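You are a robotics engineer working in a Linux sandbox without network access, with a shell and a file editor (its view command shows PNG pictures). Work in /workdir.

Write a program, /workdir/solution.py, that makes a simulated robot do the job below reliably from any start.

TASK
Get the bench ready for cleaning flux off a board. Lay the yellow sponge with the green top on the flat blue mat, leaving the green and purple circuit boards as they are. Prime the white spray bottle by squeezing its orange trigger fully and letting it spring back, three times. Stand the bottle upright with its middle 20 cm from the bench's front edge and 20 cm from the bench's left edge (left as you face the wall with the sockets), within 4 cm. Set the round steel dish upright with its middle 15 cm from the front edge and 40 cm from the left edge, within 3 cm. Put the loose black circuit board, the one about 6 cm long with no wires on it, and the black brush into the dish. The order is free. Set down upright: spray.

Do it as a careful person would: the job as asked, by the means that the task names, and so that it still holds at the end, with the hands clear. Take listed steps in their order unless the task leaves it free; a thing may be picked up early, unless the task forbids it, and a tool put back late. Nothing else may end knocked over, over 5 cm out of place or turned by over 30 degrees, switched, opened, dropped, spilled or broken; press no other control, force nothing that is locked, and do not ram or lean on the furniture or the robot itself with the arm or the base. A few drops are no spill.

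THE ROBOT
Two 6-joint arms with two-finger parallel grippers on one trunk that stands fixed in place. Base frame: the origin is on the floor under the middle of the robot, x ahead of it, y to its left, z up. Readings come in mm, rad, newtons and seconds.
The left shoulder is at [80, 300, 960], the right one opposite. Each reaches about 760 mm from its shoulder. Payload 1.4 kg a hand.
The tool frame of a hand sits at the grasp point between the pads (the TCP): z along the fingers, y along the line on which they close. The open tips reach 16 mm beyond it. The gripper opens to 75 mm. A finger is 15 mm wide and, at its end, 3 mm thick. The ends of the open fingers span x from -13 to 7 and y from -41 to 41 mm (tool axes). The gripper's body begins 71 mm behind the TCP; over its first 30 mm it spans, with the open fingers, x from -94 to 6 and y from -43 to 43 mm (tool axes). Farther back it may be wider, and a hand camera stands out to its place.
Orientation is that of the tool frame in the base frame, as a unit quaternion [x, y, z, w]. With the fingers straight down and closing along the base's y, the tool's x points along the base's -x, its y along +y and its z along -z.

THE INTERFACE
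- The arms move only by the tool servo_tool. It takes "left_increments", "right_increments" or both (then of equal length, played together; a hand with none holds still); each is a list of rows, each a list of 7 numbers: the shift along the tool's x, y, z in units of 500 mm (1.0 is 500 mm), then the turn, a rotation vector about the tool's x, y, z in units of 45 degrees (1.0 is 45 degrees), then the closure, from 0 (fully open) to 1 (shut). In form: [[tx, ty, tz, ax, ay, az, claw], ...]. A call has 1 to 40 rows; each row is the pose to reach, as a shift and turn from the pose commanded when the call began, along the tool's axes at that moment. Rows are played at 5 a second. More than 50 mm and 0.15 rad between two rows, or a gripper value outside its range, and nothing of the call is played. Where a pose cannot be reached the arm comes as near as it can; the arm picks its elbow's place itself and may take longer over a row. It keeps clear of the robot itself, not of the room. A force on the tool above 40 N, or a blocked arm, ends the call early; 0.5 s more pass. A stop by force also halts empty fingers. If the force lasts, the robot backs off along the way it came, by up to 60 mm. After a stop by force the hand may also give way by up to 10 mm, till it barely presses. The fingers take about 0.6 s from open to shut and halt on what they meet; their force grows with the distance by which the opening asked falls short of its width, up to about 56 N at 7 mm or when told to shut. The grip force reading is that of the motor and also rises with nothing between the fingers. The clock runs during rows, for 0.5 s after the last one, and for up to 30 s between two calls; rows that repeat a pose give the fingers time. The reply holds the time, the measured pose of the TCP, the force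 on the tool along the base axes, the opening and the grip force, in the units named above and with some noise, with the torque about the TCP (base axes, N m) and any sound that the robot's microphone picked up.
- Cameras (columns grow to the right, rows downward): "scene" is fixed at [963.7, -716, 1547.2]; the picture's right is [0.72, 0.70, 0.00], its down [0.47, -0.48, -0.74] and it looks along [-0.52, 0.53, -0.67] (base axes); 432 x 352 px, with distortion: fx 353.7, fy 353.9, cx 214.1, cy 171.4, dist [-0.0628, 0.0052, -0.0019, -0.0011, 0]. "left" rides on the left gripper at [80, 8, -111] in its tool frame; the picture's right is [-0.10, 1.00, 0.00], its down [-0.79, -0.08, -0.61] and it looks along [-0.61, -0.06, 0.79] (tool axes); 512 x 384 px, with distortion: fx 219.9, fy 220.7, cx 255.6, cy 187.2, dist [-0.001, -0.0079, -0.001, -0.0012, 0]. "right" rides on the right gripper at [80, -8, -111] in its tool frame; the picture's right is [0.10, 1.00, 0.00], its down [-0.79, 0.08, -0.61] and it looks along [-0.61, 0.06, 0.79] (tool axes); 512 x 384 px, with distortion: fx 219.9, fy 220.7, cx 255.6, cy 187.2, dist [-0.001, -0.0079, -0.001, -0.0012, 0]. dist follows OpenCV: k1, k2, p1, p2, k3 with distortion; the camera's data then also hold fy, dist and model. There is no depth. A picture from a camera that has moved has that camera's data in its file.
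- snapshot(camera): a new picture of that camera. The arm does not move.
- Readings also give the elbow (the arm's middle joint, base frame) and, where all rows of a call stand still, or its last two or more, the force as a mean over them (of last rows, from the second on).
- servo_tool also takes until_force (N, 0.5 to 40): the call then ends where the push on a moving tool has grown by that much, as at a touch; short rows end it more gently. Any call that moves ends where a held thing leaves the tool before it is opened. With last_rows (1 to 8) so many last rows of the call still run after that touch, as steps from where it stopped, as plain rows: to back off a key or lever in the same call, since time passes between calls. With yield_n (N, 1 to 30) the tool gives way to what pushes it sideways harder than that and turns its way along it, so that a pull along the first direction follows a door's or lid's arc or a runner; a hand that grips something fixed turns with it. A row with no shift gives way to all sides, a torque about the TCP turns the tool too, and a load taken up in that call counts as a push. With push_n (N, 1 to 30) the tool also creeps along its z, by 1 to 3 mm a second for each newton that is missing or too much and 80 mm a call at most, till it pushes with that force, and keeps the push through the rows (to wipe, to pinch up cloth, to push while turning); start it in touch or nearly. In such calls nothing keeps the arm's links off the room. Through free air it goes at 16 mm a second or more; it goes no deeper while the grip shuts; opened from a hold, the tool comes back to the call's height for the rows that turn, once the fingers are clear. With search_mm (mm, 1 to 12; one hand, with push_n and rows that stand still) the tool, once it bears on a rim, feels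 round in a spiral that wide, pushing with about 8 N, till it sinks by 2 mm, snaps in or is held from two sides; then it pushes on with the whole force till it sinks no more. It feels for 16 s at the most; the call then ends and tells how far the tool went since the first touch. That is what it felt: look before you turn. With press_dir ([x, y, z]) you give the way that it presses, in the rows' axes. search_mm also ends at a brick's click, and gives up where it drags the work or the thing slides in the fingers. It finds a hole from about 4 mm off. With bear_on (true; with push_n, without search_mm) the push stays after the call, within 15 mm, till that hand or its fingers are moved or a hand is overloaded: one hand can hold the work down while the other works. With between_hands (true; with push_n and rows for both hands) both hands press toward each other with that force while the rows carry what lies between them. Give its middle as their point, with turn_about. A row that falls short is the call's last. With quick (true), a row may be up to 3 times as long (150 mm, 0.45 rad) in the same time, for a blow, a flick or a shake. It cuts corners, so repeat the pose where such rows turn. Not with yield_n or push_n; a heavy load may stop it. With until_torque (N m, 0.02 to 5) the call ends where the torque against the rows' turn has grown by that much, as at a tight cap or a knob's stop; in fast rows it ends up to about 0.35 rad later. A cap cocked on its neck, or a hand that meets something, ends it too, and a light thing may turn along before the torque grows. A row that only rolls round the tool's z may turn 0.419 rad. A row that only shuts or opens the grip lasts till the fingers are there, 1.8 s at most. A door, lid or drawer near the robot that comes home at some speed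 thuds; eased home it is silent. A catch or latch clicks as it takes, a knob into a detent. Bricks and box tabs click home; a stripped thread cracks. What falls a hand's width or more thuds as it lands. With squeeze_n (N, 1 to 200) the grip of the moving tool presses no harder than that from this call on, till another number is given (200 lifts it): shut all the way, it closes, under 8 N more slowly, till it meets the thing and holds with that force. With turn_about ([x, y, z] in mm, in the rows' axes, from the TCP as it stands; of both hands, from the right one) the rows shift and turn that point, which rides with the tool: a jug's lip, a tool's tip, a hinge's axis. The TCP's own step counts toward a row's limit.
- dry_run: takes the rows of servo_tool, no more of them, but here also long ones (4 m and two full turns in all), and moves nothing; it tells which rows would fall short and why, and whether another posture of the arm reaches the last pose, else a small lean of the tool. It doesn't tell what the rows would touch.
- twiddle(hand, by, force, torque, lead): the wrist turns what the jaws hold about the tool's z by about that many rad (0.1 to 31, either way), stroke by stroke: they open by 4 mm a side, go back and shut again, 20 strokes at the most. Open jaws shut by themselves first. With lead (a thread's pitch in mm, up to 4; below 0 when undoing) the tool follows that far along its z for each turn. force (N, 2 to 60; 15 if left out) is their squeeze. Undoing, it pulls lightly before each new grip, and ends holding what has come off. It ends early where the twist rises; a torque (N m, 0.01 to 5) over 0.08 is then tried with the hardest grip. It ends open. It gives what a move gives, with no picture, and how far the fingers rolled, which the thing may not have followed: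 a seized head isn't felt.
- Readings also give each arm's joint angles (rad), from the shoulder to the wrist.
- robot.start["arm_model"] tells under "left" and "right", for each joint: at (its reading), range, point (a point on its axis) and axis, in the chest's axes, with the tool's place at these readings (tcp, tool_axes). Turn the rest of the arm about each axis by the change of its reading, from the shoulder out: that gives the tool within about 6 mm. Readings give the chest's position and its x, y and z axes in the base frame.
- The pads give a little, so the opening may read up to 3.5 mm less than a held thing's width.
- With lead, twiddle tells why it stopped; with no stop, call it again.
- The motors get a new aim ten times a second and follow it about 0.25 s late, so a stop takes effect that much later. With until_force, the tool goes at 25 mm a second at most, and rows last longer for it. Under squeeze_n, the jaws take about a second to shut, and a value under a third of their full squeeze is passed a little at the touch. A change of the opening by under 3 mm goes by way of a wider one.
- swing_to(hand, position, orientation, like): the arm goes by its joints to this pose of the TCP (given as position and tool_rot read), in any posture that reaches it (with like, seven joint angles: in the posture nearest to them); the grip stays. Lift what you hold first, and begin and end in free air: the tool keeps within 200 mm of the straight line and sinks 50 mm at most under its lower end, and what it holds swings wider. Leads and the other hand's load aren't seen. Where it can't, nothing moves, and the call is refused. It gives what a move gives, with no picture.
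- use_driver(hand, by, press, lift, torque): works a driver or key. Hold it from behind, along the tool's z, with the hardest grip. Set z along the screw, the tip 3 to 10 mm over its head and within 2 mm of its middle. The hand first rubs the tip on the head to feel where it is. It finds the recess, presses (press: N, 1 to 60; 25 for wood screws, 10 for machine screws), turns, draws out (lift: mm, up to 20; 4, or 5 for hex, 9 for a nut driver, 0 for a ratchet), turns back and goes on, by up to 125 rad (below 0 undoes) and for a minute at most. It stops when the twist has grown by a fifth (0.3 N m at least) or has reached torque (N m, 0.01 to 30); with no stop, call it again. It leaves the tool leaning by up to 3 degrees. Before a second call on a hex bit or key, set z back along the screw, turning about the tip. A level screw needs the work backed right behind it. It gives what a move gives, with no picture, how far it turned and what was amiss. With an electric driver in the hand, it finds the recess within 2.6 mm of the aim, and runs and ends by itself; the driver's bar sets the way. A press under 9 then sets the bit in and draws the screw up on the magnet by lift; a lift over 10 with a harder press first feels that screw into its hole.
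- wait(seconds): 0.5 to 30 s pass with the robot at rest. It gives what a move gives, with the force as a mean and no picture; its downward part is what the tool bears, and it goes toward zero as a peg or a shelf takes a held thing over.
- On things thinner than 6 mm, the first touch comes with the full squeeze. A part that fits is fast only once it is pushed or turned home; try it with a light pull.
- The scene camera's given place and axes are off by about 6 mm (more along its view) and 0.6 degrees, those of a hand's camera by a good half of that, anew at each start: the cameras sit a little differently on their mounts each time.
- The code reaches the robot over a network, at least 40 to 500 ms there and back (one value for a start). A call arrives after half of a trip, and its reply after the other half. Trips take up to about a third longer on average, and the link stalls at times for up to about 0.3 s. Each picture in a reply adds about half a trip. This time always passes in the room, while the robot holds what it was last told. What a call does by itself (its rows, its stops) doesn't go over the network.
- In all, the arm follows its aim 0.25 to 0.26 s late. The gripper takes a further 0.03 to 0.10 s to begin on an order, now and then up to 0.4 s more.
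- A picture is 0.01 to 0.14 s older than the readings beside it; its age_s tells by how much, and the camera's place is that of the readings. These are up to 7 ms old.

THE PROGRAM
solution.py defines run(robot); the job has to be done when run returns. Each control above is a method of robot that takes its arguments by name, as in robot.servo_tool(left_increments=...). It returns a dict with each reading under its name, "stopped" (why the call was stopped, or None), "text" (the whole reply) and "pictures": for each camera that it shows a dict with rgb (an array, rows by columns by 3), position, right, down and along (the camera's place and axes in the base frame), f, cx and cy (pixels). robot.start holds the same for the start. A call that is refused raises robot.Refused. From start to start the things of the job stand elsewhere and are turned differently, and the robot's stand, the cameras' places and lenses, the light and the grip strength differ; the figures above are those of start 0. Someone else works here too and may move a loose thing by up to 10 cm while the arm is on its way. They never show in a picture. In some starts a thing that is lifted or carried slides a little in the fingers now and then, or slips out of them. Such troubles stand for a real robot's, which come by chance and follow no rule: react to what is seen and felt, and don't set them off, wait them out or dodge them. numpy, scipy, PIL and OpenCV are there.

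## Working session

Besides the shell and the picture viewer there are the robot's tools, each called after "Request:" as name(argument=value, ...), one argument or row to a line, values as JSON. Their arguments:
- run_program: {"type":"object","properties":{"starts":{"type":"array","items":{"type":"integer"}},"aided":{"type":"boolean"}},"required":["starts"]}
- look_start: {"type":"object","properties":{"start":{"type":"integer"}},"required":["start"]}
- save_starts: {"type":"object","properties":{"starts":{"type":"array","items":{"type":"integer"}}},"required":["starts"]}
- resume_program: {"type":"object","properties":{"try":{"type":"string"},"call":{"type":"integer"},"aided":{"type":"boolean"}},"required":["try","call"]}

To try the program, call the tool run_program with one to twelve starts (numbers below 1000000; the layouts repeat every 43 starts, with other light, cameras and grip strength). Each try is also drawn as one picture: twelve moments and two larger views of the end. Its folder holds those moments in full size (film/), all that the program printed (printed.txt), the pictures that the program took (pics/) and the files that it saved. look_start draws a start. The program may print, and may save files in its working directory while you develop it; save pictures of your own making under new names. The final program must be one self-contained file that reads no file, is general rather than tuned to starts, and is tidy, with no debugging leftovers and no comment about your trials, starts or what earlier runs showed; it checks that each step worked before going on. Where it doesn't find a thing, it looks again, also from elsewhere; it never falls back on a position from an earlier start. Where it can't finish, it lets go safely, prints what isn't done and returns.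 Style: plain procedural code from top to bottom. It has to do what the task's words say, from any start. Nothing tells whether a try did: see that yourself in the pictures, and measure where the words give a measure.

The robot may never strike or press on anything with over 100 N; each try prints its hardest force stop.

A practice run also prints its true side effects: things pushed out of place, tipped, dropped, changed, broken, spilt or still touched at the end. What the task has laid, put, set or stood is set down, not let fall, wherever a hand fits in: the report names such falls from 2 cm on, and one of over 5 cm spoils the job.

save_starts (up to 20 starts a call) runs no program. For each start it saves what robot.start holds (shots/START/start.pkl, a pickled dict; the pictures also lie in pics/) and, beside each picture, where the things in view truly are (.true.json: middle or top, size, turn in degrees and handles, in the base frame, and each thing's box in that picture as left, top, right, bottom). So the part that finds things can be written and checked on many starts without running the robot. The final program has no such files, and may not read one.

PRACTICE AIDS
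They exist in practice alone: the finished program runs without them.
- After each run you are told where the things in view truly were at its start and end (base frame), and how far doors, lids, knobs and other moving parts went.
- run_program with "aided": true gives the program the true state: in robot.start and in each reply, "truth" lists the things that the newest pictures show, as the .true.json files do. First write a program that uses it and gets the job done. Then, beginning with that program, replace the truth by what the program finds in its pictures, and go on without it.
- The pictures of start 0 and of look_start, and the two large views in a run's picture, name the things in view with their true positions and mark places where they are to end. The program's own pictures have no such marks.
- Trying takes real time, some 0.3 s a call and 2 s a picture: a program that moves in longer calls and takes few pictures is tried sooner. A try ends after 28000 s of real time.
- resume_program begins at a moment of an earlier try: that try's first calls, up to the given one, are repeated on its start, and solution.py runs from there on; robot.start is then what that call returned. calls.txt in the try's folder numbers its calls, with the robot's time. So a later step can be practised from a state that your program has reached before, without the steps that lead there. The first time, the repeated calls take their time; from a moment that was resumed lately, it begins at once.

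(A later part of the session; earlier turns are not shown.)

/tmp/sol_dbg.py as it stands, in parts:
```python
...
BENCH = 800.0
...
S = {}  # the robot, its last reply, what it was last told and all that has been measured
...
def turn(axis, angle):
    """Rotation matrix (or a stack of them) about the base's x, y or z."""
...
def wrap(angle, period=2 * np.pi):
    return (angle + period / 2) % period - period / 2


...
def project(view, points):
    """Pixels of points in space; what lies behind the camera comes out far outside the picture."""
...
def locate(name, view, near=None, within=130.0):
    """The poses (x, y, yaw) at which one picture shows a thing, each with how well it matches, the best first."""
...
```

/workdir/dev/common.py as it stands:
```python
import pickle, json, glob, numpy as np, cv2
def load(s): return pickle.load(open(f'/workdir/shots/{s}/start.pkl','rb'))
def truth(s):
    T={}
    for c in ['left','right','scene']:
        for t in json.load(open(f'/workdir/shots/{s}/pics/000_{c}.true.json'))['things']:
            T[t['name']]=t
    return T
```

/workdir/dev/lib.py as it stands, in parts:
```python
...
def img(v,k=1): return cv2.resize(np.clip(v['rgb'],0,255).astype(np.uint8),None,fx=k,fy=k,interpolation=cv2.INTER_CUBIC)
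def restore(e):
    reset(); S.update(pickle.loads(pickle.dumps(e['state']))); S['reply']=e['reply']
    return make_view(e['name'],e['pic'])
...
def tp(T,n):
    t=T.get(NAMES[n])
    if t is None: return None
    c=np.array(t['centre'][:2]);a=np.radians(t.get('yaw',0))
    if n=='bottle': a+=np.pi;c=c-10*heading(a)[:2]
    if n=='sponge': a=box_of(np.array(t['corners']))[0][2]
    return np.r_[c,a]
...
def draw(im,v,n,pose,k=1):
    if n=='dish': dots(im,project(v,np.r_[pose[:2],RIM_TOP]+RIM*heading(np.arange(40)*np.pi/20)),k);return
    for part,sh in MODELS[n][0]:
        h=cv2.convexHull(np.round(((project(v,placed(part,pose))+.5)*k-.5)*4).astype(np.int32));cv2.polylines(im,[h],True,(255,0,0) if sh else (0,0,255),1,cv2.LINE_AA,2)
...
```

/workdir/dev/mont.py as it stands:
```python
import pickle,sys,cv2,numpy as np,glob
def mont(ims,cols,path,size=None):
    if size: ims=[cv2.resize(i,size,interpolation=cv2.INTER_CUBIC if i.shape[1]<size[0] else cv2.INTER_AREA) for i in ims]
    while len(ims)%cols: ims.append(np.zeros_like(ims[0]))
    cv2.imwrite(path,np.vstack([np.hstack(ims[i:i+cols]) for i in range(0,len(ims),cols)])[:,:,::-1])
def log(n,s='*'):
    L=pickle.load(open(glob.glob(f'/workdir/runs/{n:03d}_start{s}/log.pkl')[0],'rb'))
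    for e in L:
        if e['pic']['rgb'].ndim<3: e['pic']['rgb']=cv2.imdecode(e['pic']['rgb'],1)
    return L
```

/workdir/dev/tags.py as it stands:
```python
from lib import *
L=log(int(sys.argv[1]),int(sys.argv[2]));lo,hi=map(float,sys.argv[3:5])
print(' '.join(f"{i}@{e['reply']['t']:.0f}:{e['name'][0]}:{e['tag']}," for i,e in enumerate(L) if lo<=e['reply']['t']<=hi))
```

Request:
run_program(
  starts=[1,3,4,5,6,9,15,16,22,26,67,68],
  aided=true,
)

```text
start 1: the program ran to its end; ended at 612 s after 293 calls; force stops 0; side effects: none; picture: runs/021_start1/film.png
truly, at the start (base frame, mm): sponge middle [386.0, 40.0, 816.0]; blue heat-proof board middle [675.0, 80.0, 802.0], turned -90.0 degrees; flux remover spray middle [538.0, 329.0, 912.0], turned -29.0 degrees; flux remover spray trigger middle [511.0, 344.0, 980.0], turned to -0.0 degrees (shut 0.0, open 20.0); bench left corner top [500.0, 170.0, 800.0], turned -90.0 degrees; parts dish middle [469.0, -127.0, 821.0], turned -130.0 degrees; spare controller board middle [555.0, -333.0, 806.0], turned 78.0 degrees; flux brush middle [450.0, -417.0, 805.0], turned 105.0 degrees; M3 screw middle [665.0, -214.0, 803.0], turned -160.0 degrees; black shrink sleeve middle [745.0, -220.0, 802.0], turned 10.0 degrees; red shrink sleeve middle [770.0, -180.0, 802.0], turned -25.0 degrees; green power board middle [675.0, 120.0, 809.0], turned -84.0 degrees; purple pasted board middle [665.0, 15.0, 806.0], turned -98.0 degrees
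truly, at the end (base frame, mm): sponge middle [657.0, 191.0, 820.0]; blue heat-proof board middle [675.0, 80.0, 802.0], turned -90.0 degrees; flux remover spray middle [527.0, 200.0, 912.0], turned 45.0 degrees; flux remover spray trigger middle [505.0, 179.0, 980.0], turned to -0.0 degrees (shut 0.0, open 20.0); bench left corner top [500.0, 170.0, 800.0], turned -90.0 degrees; parts dish middle [482.0, 10.0, 821.0], turned -129.0 degrees; spare controller board middle [466.0, 37.0, 820.0], turned 41.0 degrees; flux brush middle [481.0, 11.0, 838.0], turned -139.0 degrees
truly, parts that move: flux remover spray trigger turns from 0 (shut) to 20 (open) degrees: -0 at the start, -0 to 20 on the way, -0 at the end; station heat dial turns from -80 (shut) to 80 (open) degrees: -80 at the start, -80 to -80 on the way, -80 at the end; station power key slides from 0 (shut) to 2 (open) mm: -0 at the start, -0 to -0 on the way, -0 at the end
All done.

start 3: the program ran to its end; ended at 524 s after 232 calls; force stops 0; side effects: none; picture: runs/021_start3/film.png
truly, at the start (base frame, mm): sponge middle [399.0, -77.0, 816.0]; blue heat-proof board middle [675.0, -20.0, 802.0], turned -90.0 degrees; flux remover spray middle [468.0, 251.0, 912.0], turned 83.0 degrees; flux remover spray trigger middle [464.0, 221.0, 980.0], turned to -0.0 degrees (shut 0.0, open 20.0); bench left corner top [500.0, 70.0, 800.0], turned -90.0 degrees; parts dish middle [482.0, -259.0, 821.0], turned -82.0 degrees; spare controller board middle [599.0, -238.0, 806.0], turned -91.0 degrees; flux brush middle [505.0, -459.0, 805.0], turned -104.0 degrees; purple pasted board middle [665.0, -85.0, 806.0], turned -98.0 degrees
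truly, at the end (base frame, mm): sponge middle [650.0, 94.0, 820.0]; blue heat-proof board middle [675.0, -20.0, 802.0], turned -90.0 degrees; flux remover spray middle [510.0, 97.0, 912.0], turned 28.0 degrees; flux remover spray trigger middle [483.0, 83.0, 980.0], turned to -0.0 degrees (shut 0.0, open 20.0); bench left corner top [500.0, 70.0, 800.0], turned -90.0 degrees; parts dish middle [479.0, -94.0, 821.0], turned -77.0 degrees; spare controller board middle [494.0, -121.0, 820.0], turned -150.0 degrees; flux brush middle [478.0, -95.0, 837.0], turned -150.0 degrees
truly, parts that move: flux remover spray trigger turns from 0 (shut) to 20 (open) degrees: -0 at the start, -0 to 20 on the way, -0 at the end; station heat dial turns from -80 (shut) to 80 (open) degrees: -80 at the start, -80 to -80 on the way, -80 at the end; fume fan power key slides from 0 (shut) to 2 (open) mm: -0 at the start, -0 to -0 on the way, -0 at the end
All done.

start 4: the program ran to its end; ended at 588 s after 251 calls; force stops 0; side effects: none; picture: runs/021_start4/film.png
truly, at the start (base frame, mm): sponge middle [432.0, 173.0, 816.0]; blue heat-proof board middle [725.0, 80.0, 802.0], turned -90.0 degrees; flux remover spray middle [524.0, 314.0, 912.0], turned -55.0 degrees; flux remover spray trigger middle [507.0, 339.0, 980.0], turned to -0.0 degrees (shut 0.0, open 20.0); bench left corner top [550.0, 170.0, 800.0], turned -90.0 degrees; parts dish middle [535.0, -70.0, 821.0], turned -10.0 degrees; spare controller board middle [721.0, -115.0, 806.0], turned 107.0 degrees; flux brush middle [440.0, -328.0, 805.0], turned 7.0 degrees; black shrink sleeve middle [795.0, -220.0, 802.0], turned 10.0 degrees; red shrink sleeve middle [820.0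, -180.0, 802.0], turned -25.0 degrees
truly, at the end (base frame, mm): sponge middle [707.0, 188.0, 820.0]; blue heat-proof board middle [725.0, 80.0, 802.0], turned -90.0 degrees; flux remover spray middle [566.0, 223.0, 912.0], turned -48.0 degrees; flux remover spray trigger middle [546.0, 246.0, 980.0], turned to -0.0 degrees (shut 0.0, open 20.0); bench left corner top [550.0, 170.0, 800.0], turned -90.0 degrees; parts dish middle [536.0, 7.0, 821.0], turned -4.0 degrees; spare controller board middle [571.0, -10.0, 820.0], turned 60.0 degrees; flux brush middle [535.0, 8.0, 837.0], turned 71.0 degrees
truly, parts that move: flux remover spray trigger turns from 0 (shut) to 20 (open) degrees: -0 at the start, -0 to 20 on the way, -0 at the end; station heat dial turns from -80 (shut) to 80 (open) degrees: -80 at the start, -80 to -80 on the way, -80 at the end
All done.

start 5: the program ran to its end; ended at 458 s after 223 calls; force stops 0; side effects: none; picture: runs/021_start5/film.png
truly, at the start (base frame, mm): sponge middle [544.0, 121.0, 816.0]; blue heat-proof board middle [725.0, 80.0, 802.0], turned -90.0 degrees; flux remover spray middle [623.0, 321.0, 912.0], turned -111.0 degrees; flux remover spray trigger middle [634.0, 349.0, 980.0], turned to -0.0 degrees (shut 0.0, open 20.0); bench left corner top [550.0, 170.0, 800.0], turned -90.0 degrees; parts dish middle [432.0, -316.0, 821.0], turned 91.0 degrees; spare controller board middle [584.0, -117.0, 806.0], turned 81.0 degrees; flux brush middle [576.0, -426.0, 805.0], turned 73.0 degrees
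truly, at the end (base frame, mm): sponge middle [706.0, 190.0, 820.0]; blue heat-proof board middle [725.0, 80.0, 802.0], turned -90.0 degrees; flux remover spray middle [591.0, 210.0, 912.0], turned -129.0 degrees; flux remover spray trigger middle [610.0, 234.0, 980.0], turned to -0.0 degrees (shut 0.0, open 20.0); bench left corner top [550.0, 170.0, 800.0], turned -90.0 degrees; parts dish middle [525.0, 6.0, 821.0], turned 94.0 degrees; spare controller board middle [509.0, 35.0, 820.0], turned 39.0 degrees; flux brush middle [524.0, 8.0, 836.0], turned 38.0 degrees
truly, parts that move: flux remover spray trigger turns from 0 (shut) to 20 (open) degrees: -0 at the start, -0 to 20 on the way, -0 at the end; station heat dial turns from -80 (shut) to 80 (open) degrees: -80 at the start, -80 to -80 on the way, -80 at the end; station power key slides from 0 (shut) to 2 (open) mm: -0 at the start, -0 to -0 on the way, -0 at the end
All done.

start 6: the program ran to its end; ended at 493 s after 250 calls; force stops 0; side effects: none; picture: runs/021_start6/film.png
truly, at the start (base frame, mm): sponge middle [369.0, -20.0, 816.0]; blue heat-proof board middle [675.0, 30.0, 802.0], turned -90.0 degrees; flux remover spray middle [486.0, 179.0, 912.0], turned 6.0 degrees; flux remover spray trigger middle [455.0, 176.0, 980.0], turned to -0.0 degrees (shut 0.0, open 20.0); bench left corner top [500.0, 120.0, 800.0], turned -90.0 degrees; parts dish middle [438.0, -185.0, 821.0], turned -177.0 degrees; spare controller board middle [613.0, -178.0, 806.0], turned 99.0 degrees; flux brush middle [580.0, -359.0, 805.0], turned 117.0 degrees
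truly, at the end (base frame, mm): sponge middle [697.0, -86.0, 820.0]; blue heat-proof board middle [675.0, 30.0, 802.0], turned -90.0 degrees; flux remover spray middle [527.0, 157.0, 912.0], turned -44.0 degrees; flux remover spray trigger middle [505.0, 178.0, 980.0], turned to -0.0 degrees (shut 0.0, open 20.0); bench left corner top [500.0, 120.0, 800.0], turned -90.0 degrees; parts dish middle [479.0, -39.0, 821.0], turned -172.0 degrees; spare controller board middle [499.0, -60.0, 820.0], turned 40.0 degrees; flux brush middle [478.0, -39.0, 838.0], turned -140.0 degrees
truly, parts that move: flux remover spray trigger turns from 0 (shut) to 20 (open) degrees: -0 at the start, -0 to 20 on the way, -0 at the end; station heat dial turns from -80 (shut) to 80 (open) degrees: -80 at the start, -80 to -80 on the way, -80 at the end; station power key slides from 0 (shut) to 2 (open) mm: -0 at the start, -0 to -0 on the way, -0 at the end
All done.

start 9: the program ran to its end; ended at 507 s after 248 calls; force stops 0; side effects: none; picture: runs/021_start9/film.png
truly, at the start (base frame, mm): sponge middle [461.0, -27.0, 816.0]; blue heat-proof board middle [675.0, 30.0, 802.0], turned -90.0 degrees; flux remover spray middle [385.0, 211.0, 912.0], turned 15.0 degrees; flux remover spray trigger middle [355.0, 203.0, 980.0], turned to -0.0 degrees (shut 0.0, open 20.0); bench left corner top [500.0, 120.0, 800.0], turned -90.0 degrees; parts dish middle [435.0, -262.0, 821.0], turned -160.0 degrees; spare controller board middle [577.0, -264.0, 806.0], turned 92.0 degrees; flux brush middle [507.0, -518.0, 805.0], turned 16.0 degrees
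truly, at the end (base frame, mm): sponge middle [656.0, 142.0, 820.0]; blue heat-proof board middle [675.0, 30.0, 802.0], turned -90.0 degrees; flux remover spray middle [522.0, 149.0, 912.0], turned 14.0 degrees; flux remover spray trigger middle [492.0, 141.0, 980.0], turned to -0.0 degrees (shut 0.0, open 20.0); bench left corner top [500.0, 120.0, 800.0], turned -90.0 degrees; parts dish middle [480.0, -38.0, 821.0], turned -157.0 degrees; spare controller board middle [465.0, -9.0, 820.0], turned 41.0 degrees; flux brush middle [485.0, -35.0, 831.0], turned 38.0 degrees
truly, parts that move: flux remover spray trigger turns from 0 (shut) to 20 (open) degrees: -0 at the start, -0 to 20 on the way, -0 at the end; station heat dial turns from -80 (shut) to 80 (open) degrees: -80 at the start, -80 to -80 on the way, -80 at the end; station power key slides from 0 (shut) to 2 (open) mm: -0 at the start, -0 to -0 on the way, -0 at the end
All done.

start 15: the program ran to its end; ended at 582 s after 260 calls; force stops 0; side effects: none; picture: runs/021_start15/film.png
truly, at the start (base frame, mm): sponge middle [428.0, 201.0, 816.0]; blue heat-proof board middle [725.0, 80.0, 802.0], turned -90.0 degrees; flux remover spray middle [423.0, 340.0, 912.0], turned -114.0 degrees; flux remover spray trigger middle [435.0, 368.0, 980.0], turned to -0.0 degrees (shut 0.0, open 20.0); bench left corner top [550.0, 170.0, 800.0], turned -90.0 degrees; parts dish middle [442.0, -300.0, 821.0], turned 169.0 degrees; spare controller board middle [640.0, -160.0, 806.0], turned 55.0 degrees; flux brush middle [629.0, -356.0, 805.0], turned 81.0 degrees
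truly, at the end (base frame, mm): sponge middle [706.0, 192.0, 820.0]; blue heat-proof board middle [725.0, 80.0, 802.0], turned -90.0 degrees; flux remover spray middle [580.0, 204.0, 912.0], turned 112.0 degrees; flux remover spray trigger middle [591.0, 176.0, 980.0], turned to -0.0 degrees (shut 0.0, open 20.0); bench left corner top [550.0, 170.0, 800.0], turned -90.0 degrees; parts dish middle [527.0, 3.0, 821.0], turned 171.0 degrees; spare controller board middle [511.0, 32.0, 820.0], turned 40.0 degrees; flux brush middle [524.0, 8.0, 841.0], turned 30.0 degrees
truly, parts that move: flux remover spray trigger turns from 0 (shut) to 20 (open) degrees: -0 at the start, -0 to 20 on the way, -0 at the end; station heat dial turns from -80 (shut) to 80 (open) degrees: -80 at the start, -80 to -80 on the way, -80 at the end; station power key slides from 0 (shut) to 2 (open) mm: -0 at the start, -0 to -0 on the way, -0 at the end
All done.

start 16: the program ran to its end; ended at 510 s after 242 calls; force stops 0; side effects: none; picture: runs/021_start16/film.png
truly, at the start (base frame, mm): sponge middle [539.0, 37.0, 816.0]; blue heat-proof board middle [733.0, 65.0, 802.0], turned 87.0 degrees; flux remover spray middle [486.0, 291.0, 912.0], turned -178.0 degrees; flux remover spray trigger middle [516.0, 292.0, 980.0], turned to -0.0 degrees (shut 0.0, open 20.0); bench left corner top [550.0, 170.0, 800.0], turned -90.0 degrees; parts dish middle [478.0, -280.0, 821.0], turned -85.0 degrees; spare controller board middle [645.0, -326.0, 806.0], turned -174.0 degrees; flux brush middle [586.0, -378.0, 805.0], turned 95.0 degrees
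truly, at the end (base frame, mm): sponge middle [684.0, 110.0, 820.0]; blue heat-proof board middle [733.0, 65.0, 802.0], turned 87.0 degrees; flux remover spray middle [584.0, 202.0, 912.0], turned 111.0 degrees; flux remover spray trigger middle [594.0, 173.0, 980.0], turned to -0.0 degrees (shut 0.0, open 20.0); bench left corner top [550.0, 170.0, 800.0], turned -90.0 degrees; parts dish middle [527.0, 8.0, 821.0], turned -85.0 degrees; spare controller board middle [547.0, -14.0, 820.0], turned -149.0 degrees; flux brush middle [519.0, 10.0, 831.0], turned -157.0 degrees
truly, parts that move: flux remover spray trigger turns from 0 (shut) to 20 (open) degrees: -0 at the start, -0 to 20 on the way, -0 at the end; station heat dial turns from -80 (shut) to 80 (open) degrees: -80 at the start, -80 to -80 on the way, -80 at the end; hot plate power key slides from 0 (shut) to 2 (open) mm: -0 at the start, -0 to -0 on the way, -0 at the end
All done.

start 22: the program ran to its end; ended at 471 s after 231 calls; force stops 0; side effects: none; picture: runs/021_start22/film.png
truly, at the start (base frame, mm): sponge middle [557.0, -10.0, 816.0]; blue heat-proof board middle [731.0, 72.0, 802.0], turned 90.0 degrees; flux remover spray middle [588.0, 227.0, 912.0], turned 75.0 degrees; flux remover spray trigger middle [580.0, 197.0, 980.0], turned to -0.0 degrees (shut 0.0, open 20.0); bench left corner top [550.0, 120.0, 800.0], turned -90.0 degrees; parts dish middle [518.0, -238.0, 821.0], turned 47.0 degrees; spare controller board middle [711.0, -132.0, 806.0], turned -47.0 degrees; flux brush middle [452.0, -423.0, 805.0], turned 153.0 degrees
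truly, at the end (base frame, mm): sponge middle [707.0, -43.0, 820.0]; blue heat-proof board middle [731.0, 72.0, 802.0], turned 90.0 degrees; flux remover spray middle [575.0, 143.0, 912.0], turned 64.0 degrees; flux remover spray trigger middle [561.0, 116.0, 980.0], turned to -0.0 degrees (shut 0.0, open 20.0); bench left corner top [550.0, 120.0, 800.0], turned -90.0 degrees; parts dish middle [525.0, -39.0, 821.0], turned 53.0 degrees; spare controller board middle [519.0, 4.0, 820.0], turned 9.0 degrees; flux brush middle [534.0, -43.0, 834.0], turned 163.0 degrees
truly, parts that move: flux remover spray trigger turns from 0 (shut) to 20 (open) degrees: -0 at the start, -0 to 20 on the way, -0 at the end; station heat dial turns from -80 (shut) to 80 (open) degrees: -80 at the start, -80 to -80 on the way, -80 at the end; station power key slides from 0 (shut) to 2 (open) mm: -0 at the start, -0 to -0 on the way, -0 at the end
All done.

start 26: the program ran to its end; ended at 656 s after 287 calls; force stops 0; side effects: none; picture: runs/021_start26/film.png
truly, at the start (base frame, mm): sponge middle [519.0, 33.0, 816.0]; blue heat-proof board middle [675.0, 30.0, 802.0], turned -90.0 degrees; flux remover spray middle [552.0, 276.0, 912.0], turned -3.0 degrees; flux remover spray trigger middle [521.0, 278.0, 980.0], turned to -0.0 degrees (shut 0.0, open 20.0); bench left corner top [500.0, 120.0, 800.0], turned -90.0 degrees; parts dish middle [428.0, -168.0, 821.0], turned -57.0 degrees; spare controller board middle [576.0, -379.0, 806.0], turned 72.0 degrees; flux brush middle [442.0, -394.0, 805.0], turned 73.0 degrees
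truly, at the end (base frame, mm): sponge middle [704.0, -84.0, 820.0]; blue heat-proof board middle [675.0, 30.0, 802.0], turned -90.0 degrees; flux remover spray middle [506.0, 141.0, 912.0], turned 23.0 degrees; flux remover spray trigger middle [477.0, 129.0, 980.0], turned to -0.0 degrees (shut 0.0, open 20.0); bench left corner top [500.0, 120.0, 800.0], turned -90.0 degrees; parts dish middle [470.0, -50.0, 821.0], turned -55.0 degrees; spare controller board middle [487.0, -82.0, 820.0], turned 30.0 degrees; flux brush middle [469.0, -47.0, 838.0], turned 40.0 degrees
truly, parts that move: flux remover spray trigger turns from 0 (shut) to 20 (open) degrees: -0 at the start, -0 to 20 on the way, -0 at the end; station heat dial turns from -80 (shut) to 80 (open) degrees: -80 at the start, -80 to -80 on the way, -80 at the end; fume fan power key slides from 0 (shut) to 2 (open) mm: -0 at the start, -0 to -0 on the way, -0 at the end; station power key slides from 0 (shut) to 2 (open) mm: -0 at the start, -0 to -0 on the way, -0 at the end
All done.

start 67: the program ran to its end; ended at 490 s after 240 calls; force stops 0; side effects: none; picture: runs/021_start67/film.png
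truly, at the start (base frame, mm): sponge middle [546.0, 44.0, 816.0]; blue heat-proof board middle [725.0, -20.0, 802.0], turned -90.0 degrees; flux remover spray middle [567.0, 160.0, 912.0], turned -172.0 degrees; flux remover spray trigger middle [598.0, 164.0, 980.0], turned to -0.0 degrees (shut 0.0, open 20.0); bench left corner top [550.0, 70.0, 800.0], turned -90.0 degrees; parts dish middle [481.0, -225.0, 821.0], turned 22.0 degrees; spare controller board middle [625.0, -238.0, 806.0], turned 10.0 degrees; flux brush middle [568.0, -438.0, 805.0], turned -36.0 degrees
truly, at the end (base frame, mm): sponge middle [706.0, 91.0, 820.0]; blue heat-proof board middle [725.0, -20.0, 802.0], turned -90.0 degrees; flux remover spray middle [587.0, 92.0, 912.0], turned 102.0 degrees; flux remover spray trigger middle [593.0, 62.0, 980.0], turned to -0.0 degrees (shut 0.0, open 20.0); bench left corner top [550.0, 70.0, 800.0], turned -90.0 degrees; parts dish middle [530.0, -90.0, 821.0], turned 23.0 degrees; spare controller board middle [524.0, -59.0, 820.0], turned 20.0 degrees; flux brush middle [529.0, -90.0, 836.0], turned 21.0 degrees
truly, parts that move: flux remover spray trigger turns from 0 (shut) to 20 (open) degrees: -0 at the start, -0 to 20 on the way, -0 at the end; station heat dial turns from -80 (shut) to 80 (open) degrees: -80 at the start, -80 to -80 on the way, -80 at the end; station power key slides from 0 (shut) to 2 (open) mm: -0 at the start, -0 to -0 on the way, -0 at the end
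All done.

start 68: the program ran to its end; ended at 545 s after 259 calls; force stops 0; side effects: none; picture: runs/021_start68/film.png
truly, at the start (base frame, mm): sponge middle [454.0, 152.0, 816.0]; blue heat-proof board middle [675.0, 80.0, 802.0], turned -90.0 degrees; flux remover spray middle [446.0, 258.0, 912.0], turned 174.0 degrees; flux remover spray trigger middle [476.0, 255.0, 980.0], turned to -0.0 degrees (shut 0.0, open 20.0); bench left corner top [500.0, 170.0, 800.0], turned -90.0 degrees; parts dish middle [457.0, -128.0, 821.0], turned -78.0 degrees; spare controller board middle [606.0, -256.0, 806.0], turned 78.0 degrees; flux brush middle [569.0, -416.0, 805.0], turned 81.0 degrees
truly, at the end (base frame, mm): sponge middle [657.0, 191.0, 820.0]; blue heat-proof board middle [675.0, 80.0, 802.0], turned -90.0 degrees; flux remover spray middle [530.0, 204.0, 912.0], turned 111.0 degrees; flux remover spray trigger middle [541.0, 175.0, 980.0], turned to -0.0 degrees (shut 0.0, open 20.0); bench left corner top [500.0, 170.0, 800.0], turned -90.0 degrees; parts dish middle [482.0, 9.0, 821.0], turned -73.0 degrees; spare controller board middle [457.0, 23.0, 820.0], turned 60.0 degrees; flux brush middle [481.0, 10.0, 838.0], turned -130.0 degrees
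truly, parts that move: flux remover spray trigger turns from 0 (shut) to 20 (open) degrees: -0 at the start, -0 to 20 on the way, -0 at the end; station heat dial turns from -80 (shut) to 80 (open) degrees: -80 at the start, -80 to -80 on the way, -80 at the end; station power key slides from 0 (shut) to 2 (open) mm: -0 at the start, -0 to -0 on the way, -0 at the end; fume fan power key slides from 0 (shut) to 2 (open) mm: -0 at the start, -0 to -0 on the way, -0 at the end
All done.
```

```bash
cd /workdir; for d in runs/021_*; do echo "== $d $(grep -c ' move ' $d/trace.txt) moves, $(grep -c ' prime ' $d/trace.txt) primes, trig: $(grep ' trigger ' $d/trace.txt | sed -E 's/.*trigger ([0-9.]+) [0-9.]+ \[([-0-9. ]*)\].*/\1:\2/' | tr '\n' ' ') open: $(grep '  open ' $d/trace.txt | awk '{printf "%s ",$3}') centres $(grep -c centre $d/trace.txt)"; grep -E 'stopped|slow|blocked|no room|not seen|confirm|search|carried False|grip False| mat ' $d/trace.txt | cut -c1-140; done; ls start0/pics
```

```text
== runs/021_start1 7 moves, 1 primes, trig: 51.20:20. 51.20:20. 51.10:20.  open: [-0.] [-0.] [-0.]  centres 9
192 carried False 0.00 [13.5 -0.8 21.7]
193 stopped: stopped in row 1 (left hand): the held thing left the tool; the commanded pose is now the measured one
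== runs/021_start15 7 moves, 1 primes, trig: 51.10:20. 50.50:20. 51.20:20.  open: [-0.] [-0.] [-0.]  centres 6
476 confirm brush
== runs/021_start16 6 moves, 1 primes, trig: 51.60:20. 51.30:20. 51.50:20.  open: [-0.] [-0.] [-0.]  centres 3
== runs/021_start22 6 moves, 1 primes, trig: 51.00:20. 51.10:20. 50.40:20.  open: [-0.] [-0.] [-0.]  centres 7
== runs/021_start26 8 moves, 1 primes, trig: 51.10:20. 51.10:20. 50.70:20.  open: [-0.] [-0.] [-0.]  centres 6
264 carried False 0.00 [18.1  0.7 23.3]
265 stopped: stopped in row 1 (left hand): the held thing left the tool; the commanded pose is now the measured one
== runs/021_start3 6 moves, 1 primes, trig: 51.30:20. 51.70:20. 52.50:20.  open: [-0.] [-0.] [-0.]  centres 7
== runs/021_start4 6 moves, 1 primes, trig: 51.10:20. 51.40:20. 51.00:20.  open: [-0.] [-0.] [-0.]  centres 7
475 confirm brush
== runs/021_start5 5 moves, 1 primes, trig: 50.80:20. 51.00:20. 51.20:20.  open: [-0.] [-0.] [-0.]  centres 5
== runs/021_start6 6 moves, 1 primes, trig: 51.00:20. 51.20:20. 51.10:20.  open: [-0.] [-0.] [-0.]  centres 8
== runs/021_start67 6 moves, 1 primes, trig: 51.00:20. 51.10:20. 51.50:20.  open: [-0.] [-0.] [-0.]  centres 4
== runs/021_start68 7 moves, 1 primes, trig: 51.30:20. 51.20:20. 50.90:20.  open: [-0.] [-0.] [-0.]  centres 3
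455 stopped: stopped in row 9 (right hand): the held thing left the tool; the commanded pose is now the measured one
455 carried False 0.10 [0. 0. 0.]
== runs/021_start9 6 moves, 1 primes, trig: 51.40:20. 51.20:20. 50.20:20.  open: [-0.] [-0.] [-0.]  centres 9
000_left.json
000_left.png
000_right.json
000_right.png
000_scene.json
000_scene.png
```

View /workdir/runs/021_start6/film.png

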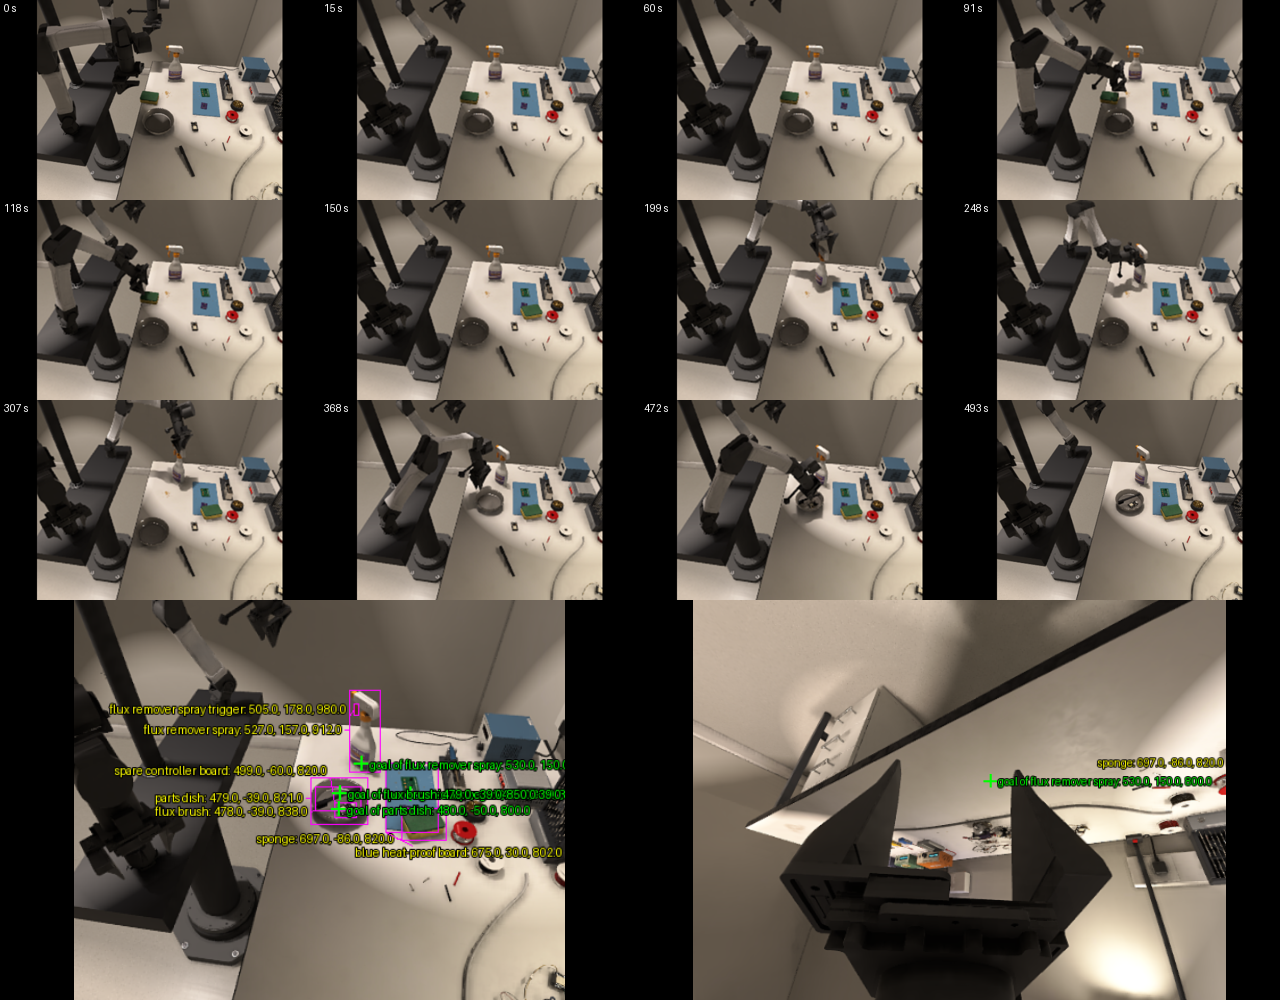

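```bash
cd /workdir; grep -B7 -A6 'carried False' runs/021_start{1,26,68}/trace.txt | sed 's/runs.021_//; s/.trace.txt//' | cut -c1-190; for s in 4 15; do grep -B4 -A5 'confirm' runs/021_start$s/trace.txt | cut -c1-190; done; grep -h ' move ' runs/021_start{3,4,6,9,15,16,22}/trace.txt | grep -v -E 'sponge|dish' | cut -c1-100
```

```text
start1-156 check bottle [-3. -1.] z912 t0 | dish [-4.  1.] z821 t0 | board [-2. -2.] z806 t0 | brush [-5.  1.] z805 t7 | sponge [ 2. -2.] z820 tNone
start1-156 move bottle left [543.7 323.4   2.6] [531.2 203.8   3.9] 1.14 0.80 22 33.00
start1-175 fit [ 0.5  0.2 -0. ] 0.94980365
start1-179 fit [-0.5 -1.3  0. ] 0.9429189
start1-188 grip True 23.60 56.70 [ 0.8  0.1 -0. ]
start1-190   borne [ 1.6 -0.2  1. ] [-9.6 -2.2 -8.3]
start1-192   lifted [13.5 -0.8 21.7] [2.8 1.5 0. ]
start1:192 carried False 0.00 [13.5 -0.8 21.7]
start1-193 stopped: stopped in row 1 (left hand): the held thing left the tool; the commanded pose is now the measured one
start1-194 opened [ 0.3 -1.   2.1] [1.8 0.6 1.5]
start1-203 check bottle [-4.  0.] z912 t0 | dish [-4.  0.] z821 t0 | board [-2. -2.] z806 t0 | brush [-5.  1.] z805 t7 | sponge [ 2. -2.] z820 tNone
start1-203 move bottle left [545.2 324.3   2.6] [531.2 203.8   3.9] 1.73 1.20 22 33.00
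start1-219 fit [-0.3 -1.1 -0. ] 0.9591914
start1-225 fit [ 0.2 -0.2 -0. ] 0.9560898
--
start26-236 check bottle [-1.  6.] z912 t0 | dish [-5.  5.] z821 t0 | board [-3. -1.] z806 t0 | brush [-4.  4.] z805 t7 | sponge [1. 1.] z820 tNone
start26-236 move bottle left [560.6 281.2   3.1] [532.  156.8   3.7] 1.24 0.80 22 33.00
start26-247 fit [ 4.2 -0.4 -0. ] 0.9579909
start26-252 fit [1.5 0.9 0. ] 0.96456146
start26-260 grip True 23.90 56.10 [1.7 1.1 1. ]
start26-262   borne [4.3 1.  4.2] [ 0.2  0.5 -3.7]
start26-264   lifted [18.1  0.7 23.3] [ 1.  -0.6 -2.6]
start26:264 carried False 0.00 [18.1  0.7 23.3]
start26-265 stopped: stopped in row 1 (left hand): the held thing left the tool; the commanded pose is now the measured one
start26-267 opened [0. 0. 0.] [-2.8 -0.2 -2. ]
start26-276 check bottle [-1.  5.] z912 t0 | dish [-4.  5.] z821 t0 | board [-3. -0.] z806 t0 | brush [-4.  3.] z805 t7 | sponge [1. 1.] z820 tNone
start26-276 move bottle left [567.6 282.2   3. ] [532.  156.8   3.7] 2.05 0.80 22 33.00
start26-296 fit [ 0.8 -0.5  0. ] 0.91825604
start26-302 fit [-0.4 -1.2  0. ] 0.9142488
--
start68-442 grip True 9.50 33.80 [-0.3 -0.6 -4.4]
start68-444   lifted [-2.  -0.6 -4.6] [-0.5 -0.6 -2.8]
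start68-447   seg [0.6 0.9 0.4] 9.20 [ 560. -352.  840.] brush [ 554. -352.  828.] y115.0 t7
start68-450   seg [-0.1 -0.3 -0.1] 9.20 [ 545. -289.  840.] brush [ 538. -289.  828.] y135.0 t7
start68-452   seg [-0.1 -0.7  1.4] 9.20 [ 530. -225.  841.] brush [ 525. -224.  830.] y156.0 t7
start68-455 stopped: stopped in row 9 (right hand): the held thing left the tool; the commanded pose is now the measured one
start68-455   seg [0. 0. 0.] 0.10 [ 516. -160.  841.] brush [ 515. -184.  805.] y171.0 t7
start68:455 carried False 0.10 [0. 0. 0.]
start68-456 opened [-0.4 -0.2 -0.2] [-0.7  0.5  0. ]
start68-465 check bottle [ 5. -4.] z912 t0 | dish [2. 2.] z821 t0 | board unseen | board [6. 3.] z820 t0 | brush [4. 2.] z805 t7 | sponge [ 6. -1.] z820 tNone
start68-477 in dish board 0.91984344
start68-477 move brush right [ 518.9 -182.2    3. ] [483.5  11.2   4. ] 2.48 0.40 9 58.00
start68-490 hover brush [ 3.7 -2.4  0. ]
start68-494 hover brush [-0.1 -2.2 -0. ]
447 move brush right [ 447.6 -331.4    0.1] [544.4   7.    1. ] 2.83 0.55 9 58.00
459 hover brush [-3.9  1.8 -0. ]
464 hover brush [-70.8   8.1   1.4]
475 check bottle [ 5. -0.] z912 t0 | dish [ 8. -0.] z821 t0 | board unseen | board [ 6. 11.] z820 t0 | brush [ 8. -3.] z805 t7 | sponge [13. -0.] z820 tNone
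475 confirm brush
498 in dish board 0.9565453
498 move brush right [ 452.5 -329.9    0.1] [544.4   6.9   1.2] 3.42 0.55 9 58.00
510 hover brush [12.5  3.3  0. ]
516 hover brush [-14.6  -2.1  -0. ]
528 grip True 8.90 39.80 [ 3.  -1.2  0.1]
454 in dish board 0.9140846
454 move brush right [ 634.2 -357.4    1.4] [530.8   5.4   0.5] 3.15 0.80 9 58.00
466 hover brush [-10.   -6.7  -0.5]
476 check bottle [ 5. -1.] z912 t0 | dish [4. 3.] z821 t0 | board unseen | board [11. 16.] z820 t0 | brush [11. -2.] z805 t85 | sponge [ 7. -2.] z820 tNone
476 confirm brush
500 in dish board 0.90278345
500 move brush right [ 630.6 -349.5    1. ] [530.8   5.5   0.5] 2.86 0.55 9 58.00
512 hover brush [ 1.9  0.4 -0. ]
520 hover brush [-0.6  0.2  0. ]
532 grip True 5.30 32.50 [0.7 2.6 0.3]
176 move bottle left [465.4 259.2   4.7] [529.  106.5   5. ] 2.48 1.00 22 33.00
189 move bottle left [469.5 261.9   4.4] [535.3 101.6   3.1] 2.93 0.80 22 33.00
391 move board right [ 600.7 -239.     1.6] [ 492.5 -115.6    0.5] 1.22 0.40 52 58.00
458 move brush right [ 504.9 -458.     4.4] [478.4 -90.8   3.7] 0.32 0.20 9 58.00
182 move bottle left [535.5 306.3   2.1] [593.  196.1   2.1] 1.40 1.20 22 33.00
378 move board right [ 730.5 -118.4    1.9] [570.5 -13.2   1. ] 5.11 0.87 52 58.00
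447 move brush right [ 447.6 -331.4    0.1] [544.4   7.    1. ] 2.83 0.55 9 58.00
498 move brush right [ 452.5 -329.9    0.1] [544.4   6.9   1.2] 3.42 0.55 9 58.00
150 move bottle left [500.2 174.2   3.2] [540.9 143.    2.1] 1.16 0.80 22 33.00
274 move bottle left [520.6 169.6   2.3] [541.9 143.8   2.4] 0.01 0.60 22 33.00
377 move board right [ 621.5 -188.2    1.7] [507.  -65.5   0.7] 1.40 0.55 52 58.00
432 move brush right [ 587.1 -366.3    2. ] [486.9 -41.1   3.8] 0.82 0.55 9 58.00
153 move bottle left [391.9 217.9   3.4] [532.2 157.2   3.4] 1.32 0.60 22 33.00
281 move bottle left [501.4 153.4   3.3] [532.2 157.2   3.4] 0.01 0.60 22 33.00
384 move board right [ 576.5 -261.1    1.6] [455.3  -9.7   0.7] 1.22 0.40 52 58.00
444 move brush right [ 504.7 -514.     0.3] [475.1 -33.3   0.7] 0.60 0.20 9 58.00
150 move bottle left [425.4 334.    1.2] [582.3 205.8   5.2] 1.96 0.80 22 33.00
333 move board right [ 646.1 -161.     1. ] [511.1  29.2   0.7] 1.18 0.80 29 58.00
398 move brush right [ 632.6 -355.5    1.4] [530.8   5.4   0.5] 3.56 0.87 9 58.00
454 move brush right [ 634.2 -357.4    1.4] [530.8   5.4   0.5] 3.15 0.80 9 58.00
500 move brush right [ 630.6 -349.5    1. ] [530.8   5.5   0.5] 2.86 0.55 9 58.00
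206 move bottle left [474.5 294.4   0.1] [575.  207.8   5.2] 1.27 0.80 22 33.00
369 move board right [ 639.8 -322.8    0.1] [536.2 -13.6   0.5] 0.65 0.55 29 58.00
432 move brush right [ 580.3 -374.2    1.7] [521.   12.7   3.5] 1.54 0.55 9 58.00
142 move bottle left [583.9 240.1   4.5] [576.6 162.3   4.5] 5.58 1.35 31 33.00
339 move board right [ 707.  -127.3    2.4] [513.9  -3.9   3.3] 3.68 0.87 52 58.00
402 move brush right [ 452.5 -421.4    2.7] [519.3 -33.7   2.8] 0.42 0.40 9 58.00
```

```bash
cd /workdir/dev; python3 - <<'E'
from lib import *
for s in (1,3,4,5,6,9,15,16,22,26,67,68):
    L=log(21,s)
    P=[i for i,e in enumerate(L) if e['tag']=='priming']
    t=lambda e:tp({t['name']:t for t in e['truth']},'bottle')
    a=[t(e) for e in L[:P[0]] if t(e) is not None][-1];b=[t(e) for e in L[P[-1]+1:] if t(e) is not None][0]
    print(s,((b-a)[:2]@turn(2,a[2])[:2,:2]).round(),round(wrap(b[2]-a[2]),2),end=' | ')
E
echo; grep -A5 '398 move brush' ../runs/021_start15/trace.txt | cut -c1-150; grep -A8 '176 move bottle' ../runs/021_start3/trace.txt | cut -c1-150;  grep -A24 '205 move bottle' ../runs/017_start10/trace.txt | cut -c1-150; python3 tags.py 21 4 455 520; python3 tags.py 21 15 398 470
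```

```text
1 [27. -2.] -0.07 | 3 [18. -3.] 0.49 | 4 [23. -1.] 0.19 | 5 [ 9. -0.] 0.1 | 6 [30.  2.] 0.19 | 9 [30. -4.] -0.09 | 15 [3. 2.] -0.14 | 16 [-1.  3.] -0.16 | 22 [11. -0.] -0.07 | 26 [21. -0.] -0.12 | 67 [5. 0.] -0.05 | 68 [1. 2.] -0.16 | 
398 move brush right [ 632.6 -355.5    1.4] [530.8   5.4   0.5] 3.56 0.87 9 58.00
411 hover brush [ 3.2 -1.9 -0.1]
418 hover brush [-1.5  0.1 -0. ]
432 grip True 0.00 40.40 [1.4 1.4 5.9]
442 check bottle [ 4. -2.] z912 t0 | dish [4. 2.] z821 t0 | board unseen | board [11.  0.] z820 t0 | brush [11. -8.] z805 t85 | sponge [ 7. -2.] z820 
454 in dish board 0.9140846
176 move bottle left [465.4 259.2   4.7] [529.  106.5   5. ] 2.48 1.00 22 33.00
189 check bottle [0. 1.] z912 t0 | dish [1. 2.] z821 t0 | board [ 2. -1.] z806 t0 | brush [-1.  1.] z805 t7 | sponge [5. 2.] z820 tNone
189 move bottle left [469.5 261.9   4.4] [535.3 101.6   3.1] 2.93 0.80 22 33.00
203 fit [ 0.7 -0.2 -0. ] 0.8908108
207 fit [-0.   0.5  0. ] 0.8928541
216 grip True 23.90 57.90 [ 2.6  0.1 -1.3]
218   borne [ 5.3 -0.6  0.8] [ 4.4 -3.5  0.1]
220   lifted [ 1.1  1.7 -1.7] [-4.7  0.8 -8.2]
222   seg [ 1.3  0.  -1.5] 23.90 [ 493.  204. 1039.] bottle [485. 198. 943.] y34.0 t0
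205 move bottle left [406.1 162.4   2.8] [484.3 102.7   3.4] 1.14 0.60 22 33.00
220 check bottle [-1.  6.] z912 t0 | dish [-3.  2.] z821 t0 | board [-0. -2.] z806 t0 | brush [-1.  2.] z805 t7 | sponge [ 0. -3.] z820 tNone
220 move bottle left [407.7 168.9   5.4] [474.7 100.1   0.3] 0.92 0.60 22 33.00
238 check bottle [-1. -3.] z912 t0 | dish [-3.  2.] z821 t0 | board [-0. -2.] z806 t0 | brush [-1.  1.] z805 t7 | sponge [ 0. -3.] z820 tNone
238 move bottle left [407.3 159.4   2.8] [484.3 102.7   3.4] 1.94 0.60 22 33.00
256 fit [ 0.3  0.3 -0. ] 0.89113426
263 fit [ 0.5 -0.6 -0. ] 0.9012382
272 grip True 23.80 51.30 [ 0.8 -0.3 -1.7]
275   borne [ 2. -0. -0.] [-3.2  1.  -5.3]
277   lifted [ 1.3 -0.3  0.9] [-3.6  0.1 -7.8]
280   seg [ 1.  -1.  -0.2] 23.80 [ 453.  127. 1041.] bottle [442. 130. 946.] y1.0 t0
282   seg [0.4 0.4 1.3] 23.70 [ 485.  103. 1042.] bottle [476. 104. 943.] y15.0 t1
282 carried True 23.70 [0.4 0.4 1.3]
285 above [ 1.1  0.1 -0.6] [ 7.3 -4.5 -2.2]
285 settled [ 1.1  0.1 -0.6] [ 7.3 -4.5 -2.2]
287 down [ 0.8 -0.3  5. ] [ 6.3 -3.  -1.3]
291 opened [-0.7  0.3  3.4] [ 0.   0.6 -0.4]
303 check bottle [-2. -0.] z912 t0 | dish [-3.  2.] z821 t0 | board [ 0. -2.] z806 t0 | brush [-1.  1.] z805 t7 | sponge [ 0. -3.] z820 tNone
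303 prime left 1.50
320 fit [-1.1 -2.1  0. ] 0.87324065
324 fit [ 1.1 -0.4 -0. ] 0.8650634
337 trigger 51.50 30.00 [20.] [ 1.8  1.  -1.4]
338   half 59.90 8.50 [3.4]
340 centre [-0.8 -5.  -1. ] 0.08 0.89
344 centre [ 0.3 -0.3  2.7] 0.00 0.89
56@459:r:hover 0.6 brush, 57@464:r:hover 0 brush, 58@475:s:review, 59@482:r:search, 60@498:l:inside, 61@510:r:hover 0.6 brush, 62@516:r:hover 0 brush,
51@398:l:inside, 52@411:r:hover 0.6 brush, 53@418:r:hover 0 brush, 54@442:s:review, 55@454:l:inside, 56@466:r:hover 0.6 brush,
```

```bash
cd /workdir/dev; python3 tags.py 17 10 200 260; cat > v5.py <<'E'
from lib import *
# python3 v5.py thing run:start:index ...
n=sys.argv[1];ims=[]
for a in sys.argv[2:]:
    r,s,i=map(int,a.split(':'));e=log(r,s)[i];v=restore(e);T={t['name']:t for t in e['truth'] or []}
    f=locate(n,v,S['things'][n],130)
    print(a,'true',tp(T,n),'prior',S['things'][n],[(p.round(1).tolist(),round(float(s),2)) for p,s in f][:4])
    k=1 if v['name']!='scene' else 4;im=img(v,k)
    if f: draw(im,v,n,f[0][0],k)
    if k>1:
        x,y=np.clip((k*project(v,np.r_[S['things'][n][:2],BENCH+(170 if n=='bottle' else 0)])).astype(int),[256,192],[im.shape[1]-256,im.shape[0]-192]);im=im[y-192:y+192,x-256:x+256].copy()
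    cv2.putText(im,a,(3,14),0,0.5,(255,0,255));ims.append(im)
while len(ims)%3: ims.append(0*ims[0])
cv2.imwrite('a.png',np.vstack([np.hstack(ims[i:i+3]) for i in range(0,len(ims),3)])[...,::-1])
E
python3 v5.py brush 21:4:56 21:4:57 21:4:61 21:4:62 21:15:53 21:15:56
```

```text
26@205:s:review, 27@214:l:search, 28@220:s:review, 29@229:l:search, 30@238:s:review, 31@248:l:search, 32@256:l:hover 0.6 bottle,
21:4:56 true [ 440.   -328.      0.12] prior [ 447.59 -331.39    0.14] [([443.7, -329.6, 0.1], 0.76), ([442.5, -329.8, 0.1], 0.76), ([443.1, -329.8, 0.1], 0.76), ([443.8, -329.6, 0.1], 0.76)]
21:4:57 true [ 440.   -328.      0.12] prior [ 443.72 -329.56    0.12] [([372.9, -321.4, 4.6], 0.9), ([372.8, -331.3, 4.6], 0.89), ([373.7, -358.9, 1.7], 0.88), ([373.3, -343.2, 1.6], 0.84)]
21:4:61 true [ 440.   -328.      0.12] prior [ 452.48 -329.89    0.12] [([464.9, -326.6, 3.3], 0.95), ([448.1, -329.0, 0.1], 0.81), ([448.0, -329.0, 0.1], 0.81), ([448.8, -328.9, 0.1], 0.81)]
21:4:62 true [ 440.   -328.      0.12] prior [ 464.95 -326.55    0.13] [([450.4, -328.6, 0.1], 0.87), ([445.4, -329.2, 0.1], 0.86), ([449.5, -328.9, 0.1], 0.86), ([443.6, -329.4, 0.1], 0.86)]
21:15:53 true [ 629.   -356.      1.41] prior [ 635.74 -357.44    1.37] [([634.2, -357.4, 1.4], 0.89), ([633.9, -357.4, 1.4], 0.89), ([634.1, -357.4, 1.4], 0.88), ([633.7, -358.2, 1.4], 0.81)]
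21:15:56 true [ 623.   -349.      0.89] prior [ 634.24 -357.35    1.36] [([624.3, -364.0, 0.9], 0.95), ([624.3, -363.9, 0.9], 0.95), ([623.1, -365.4, 0.9], 0.95), ([632.5, -353.4, 0.9], 0.94)]
```

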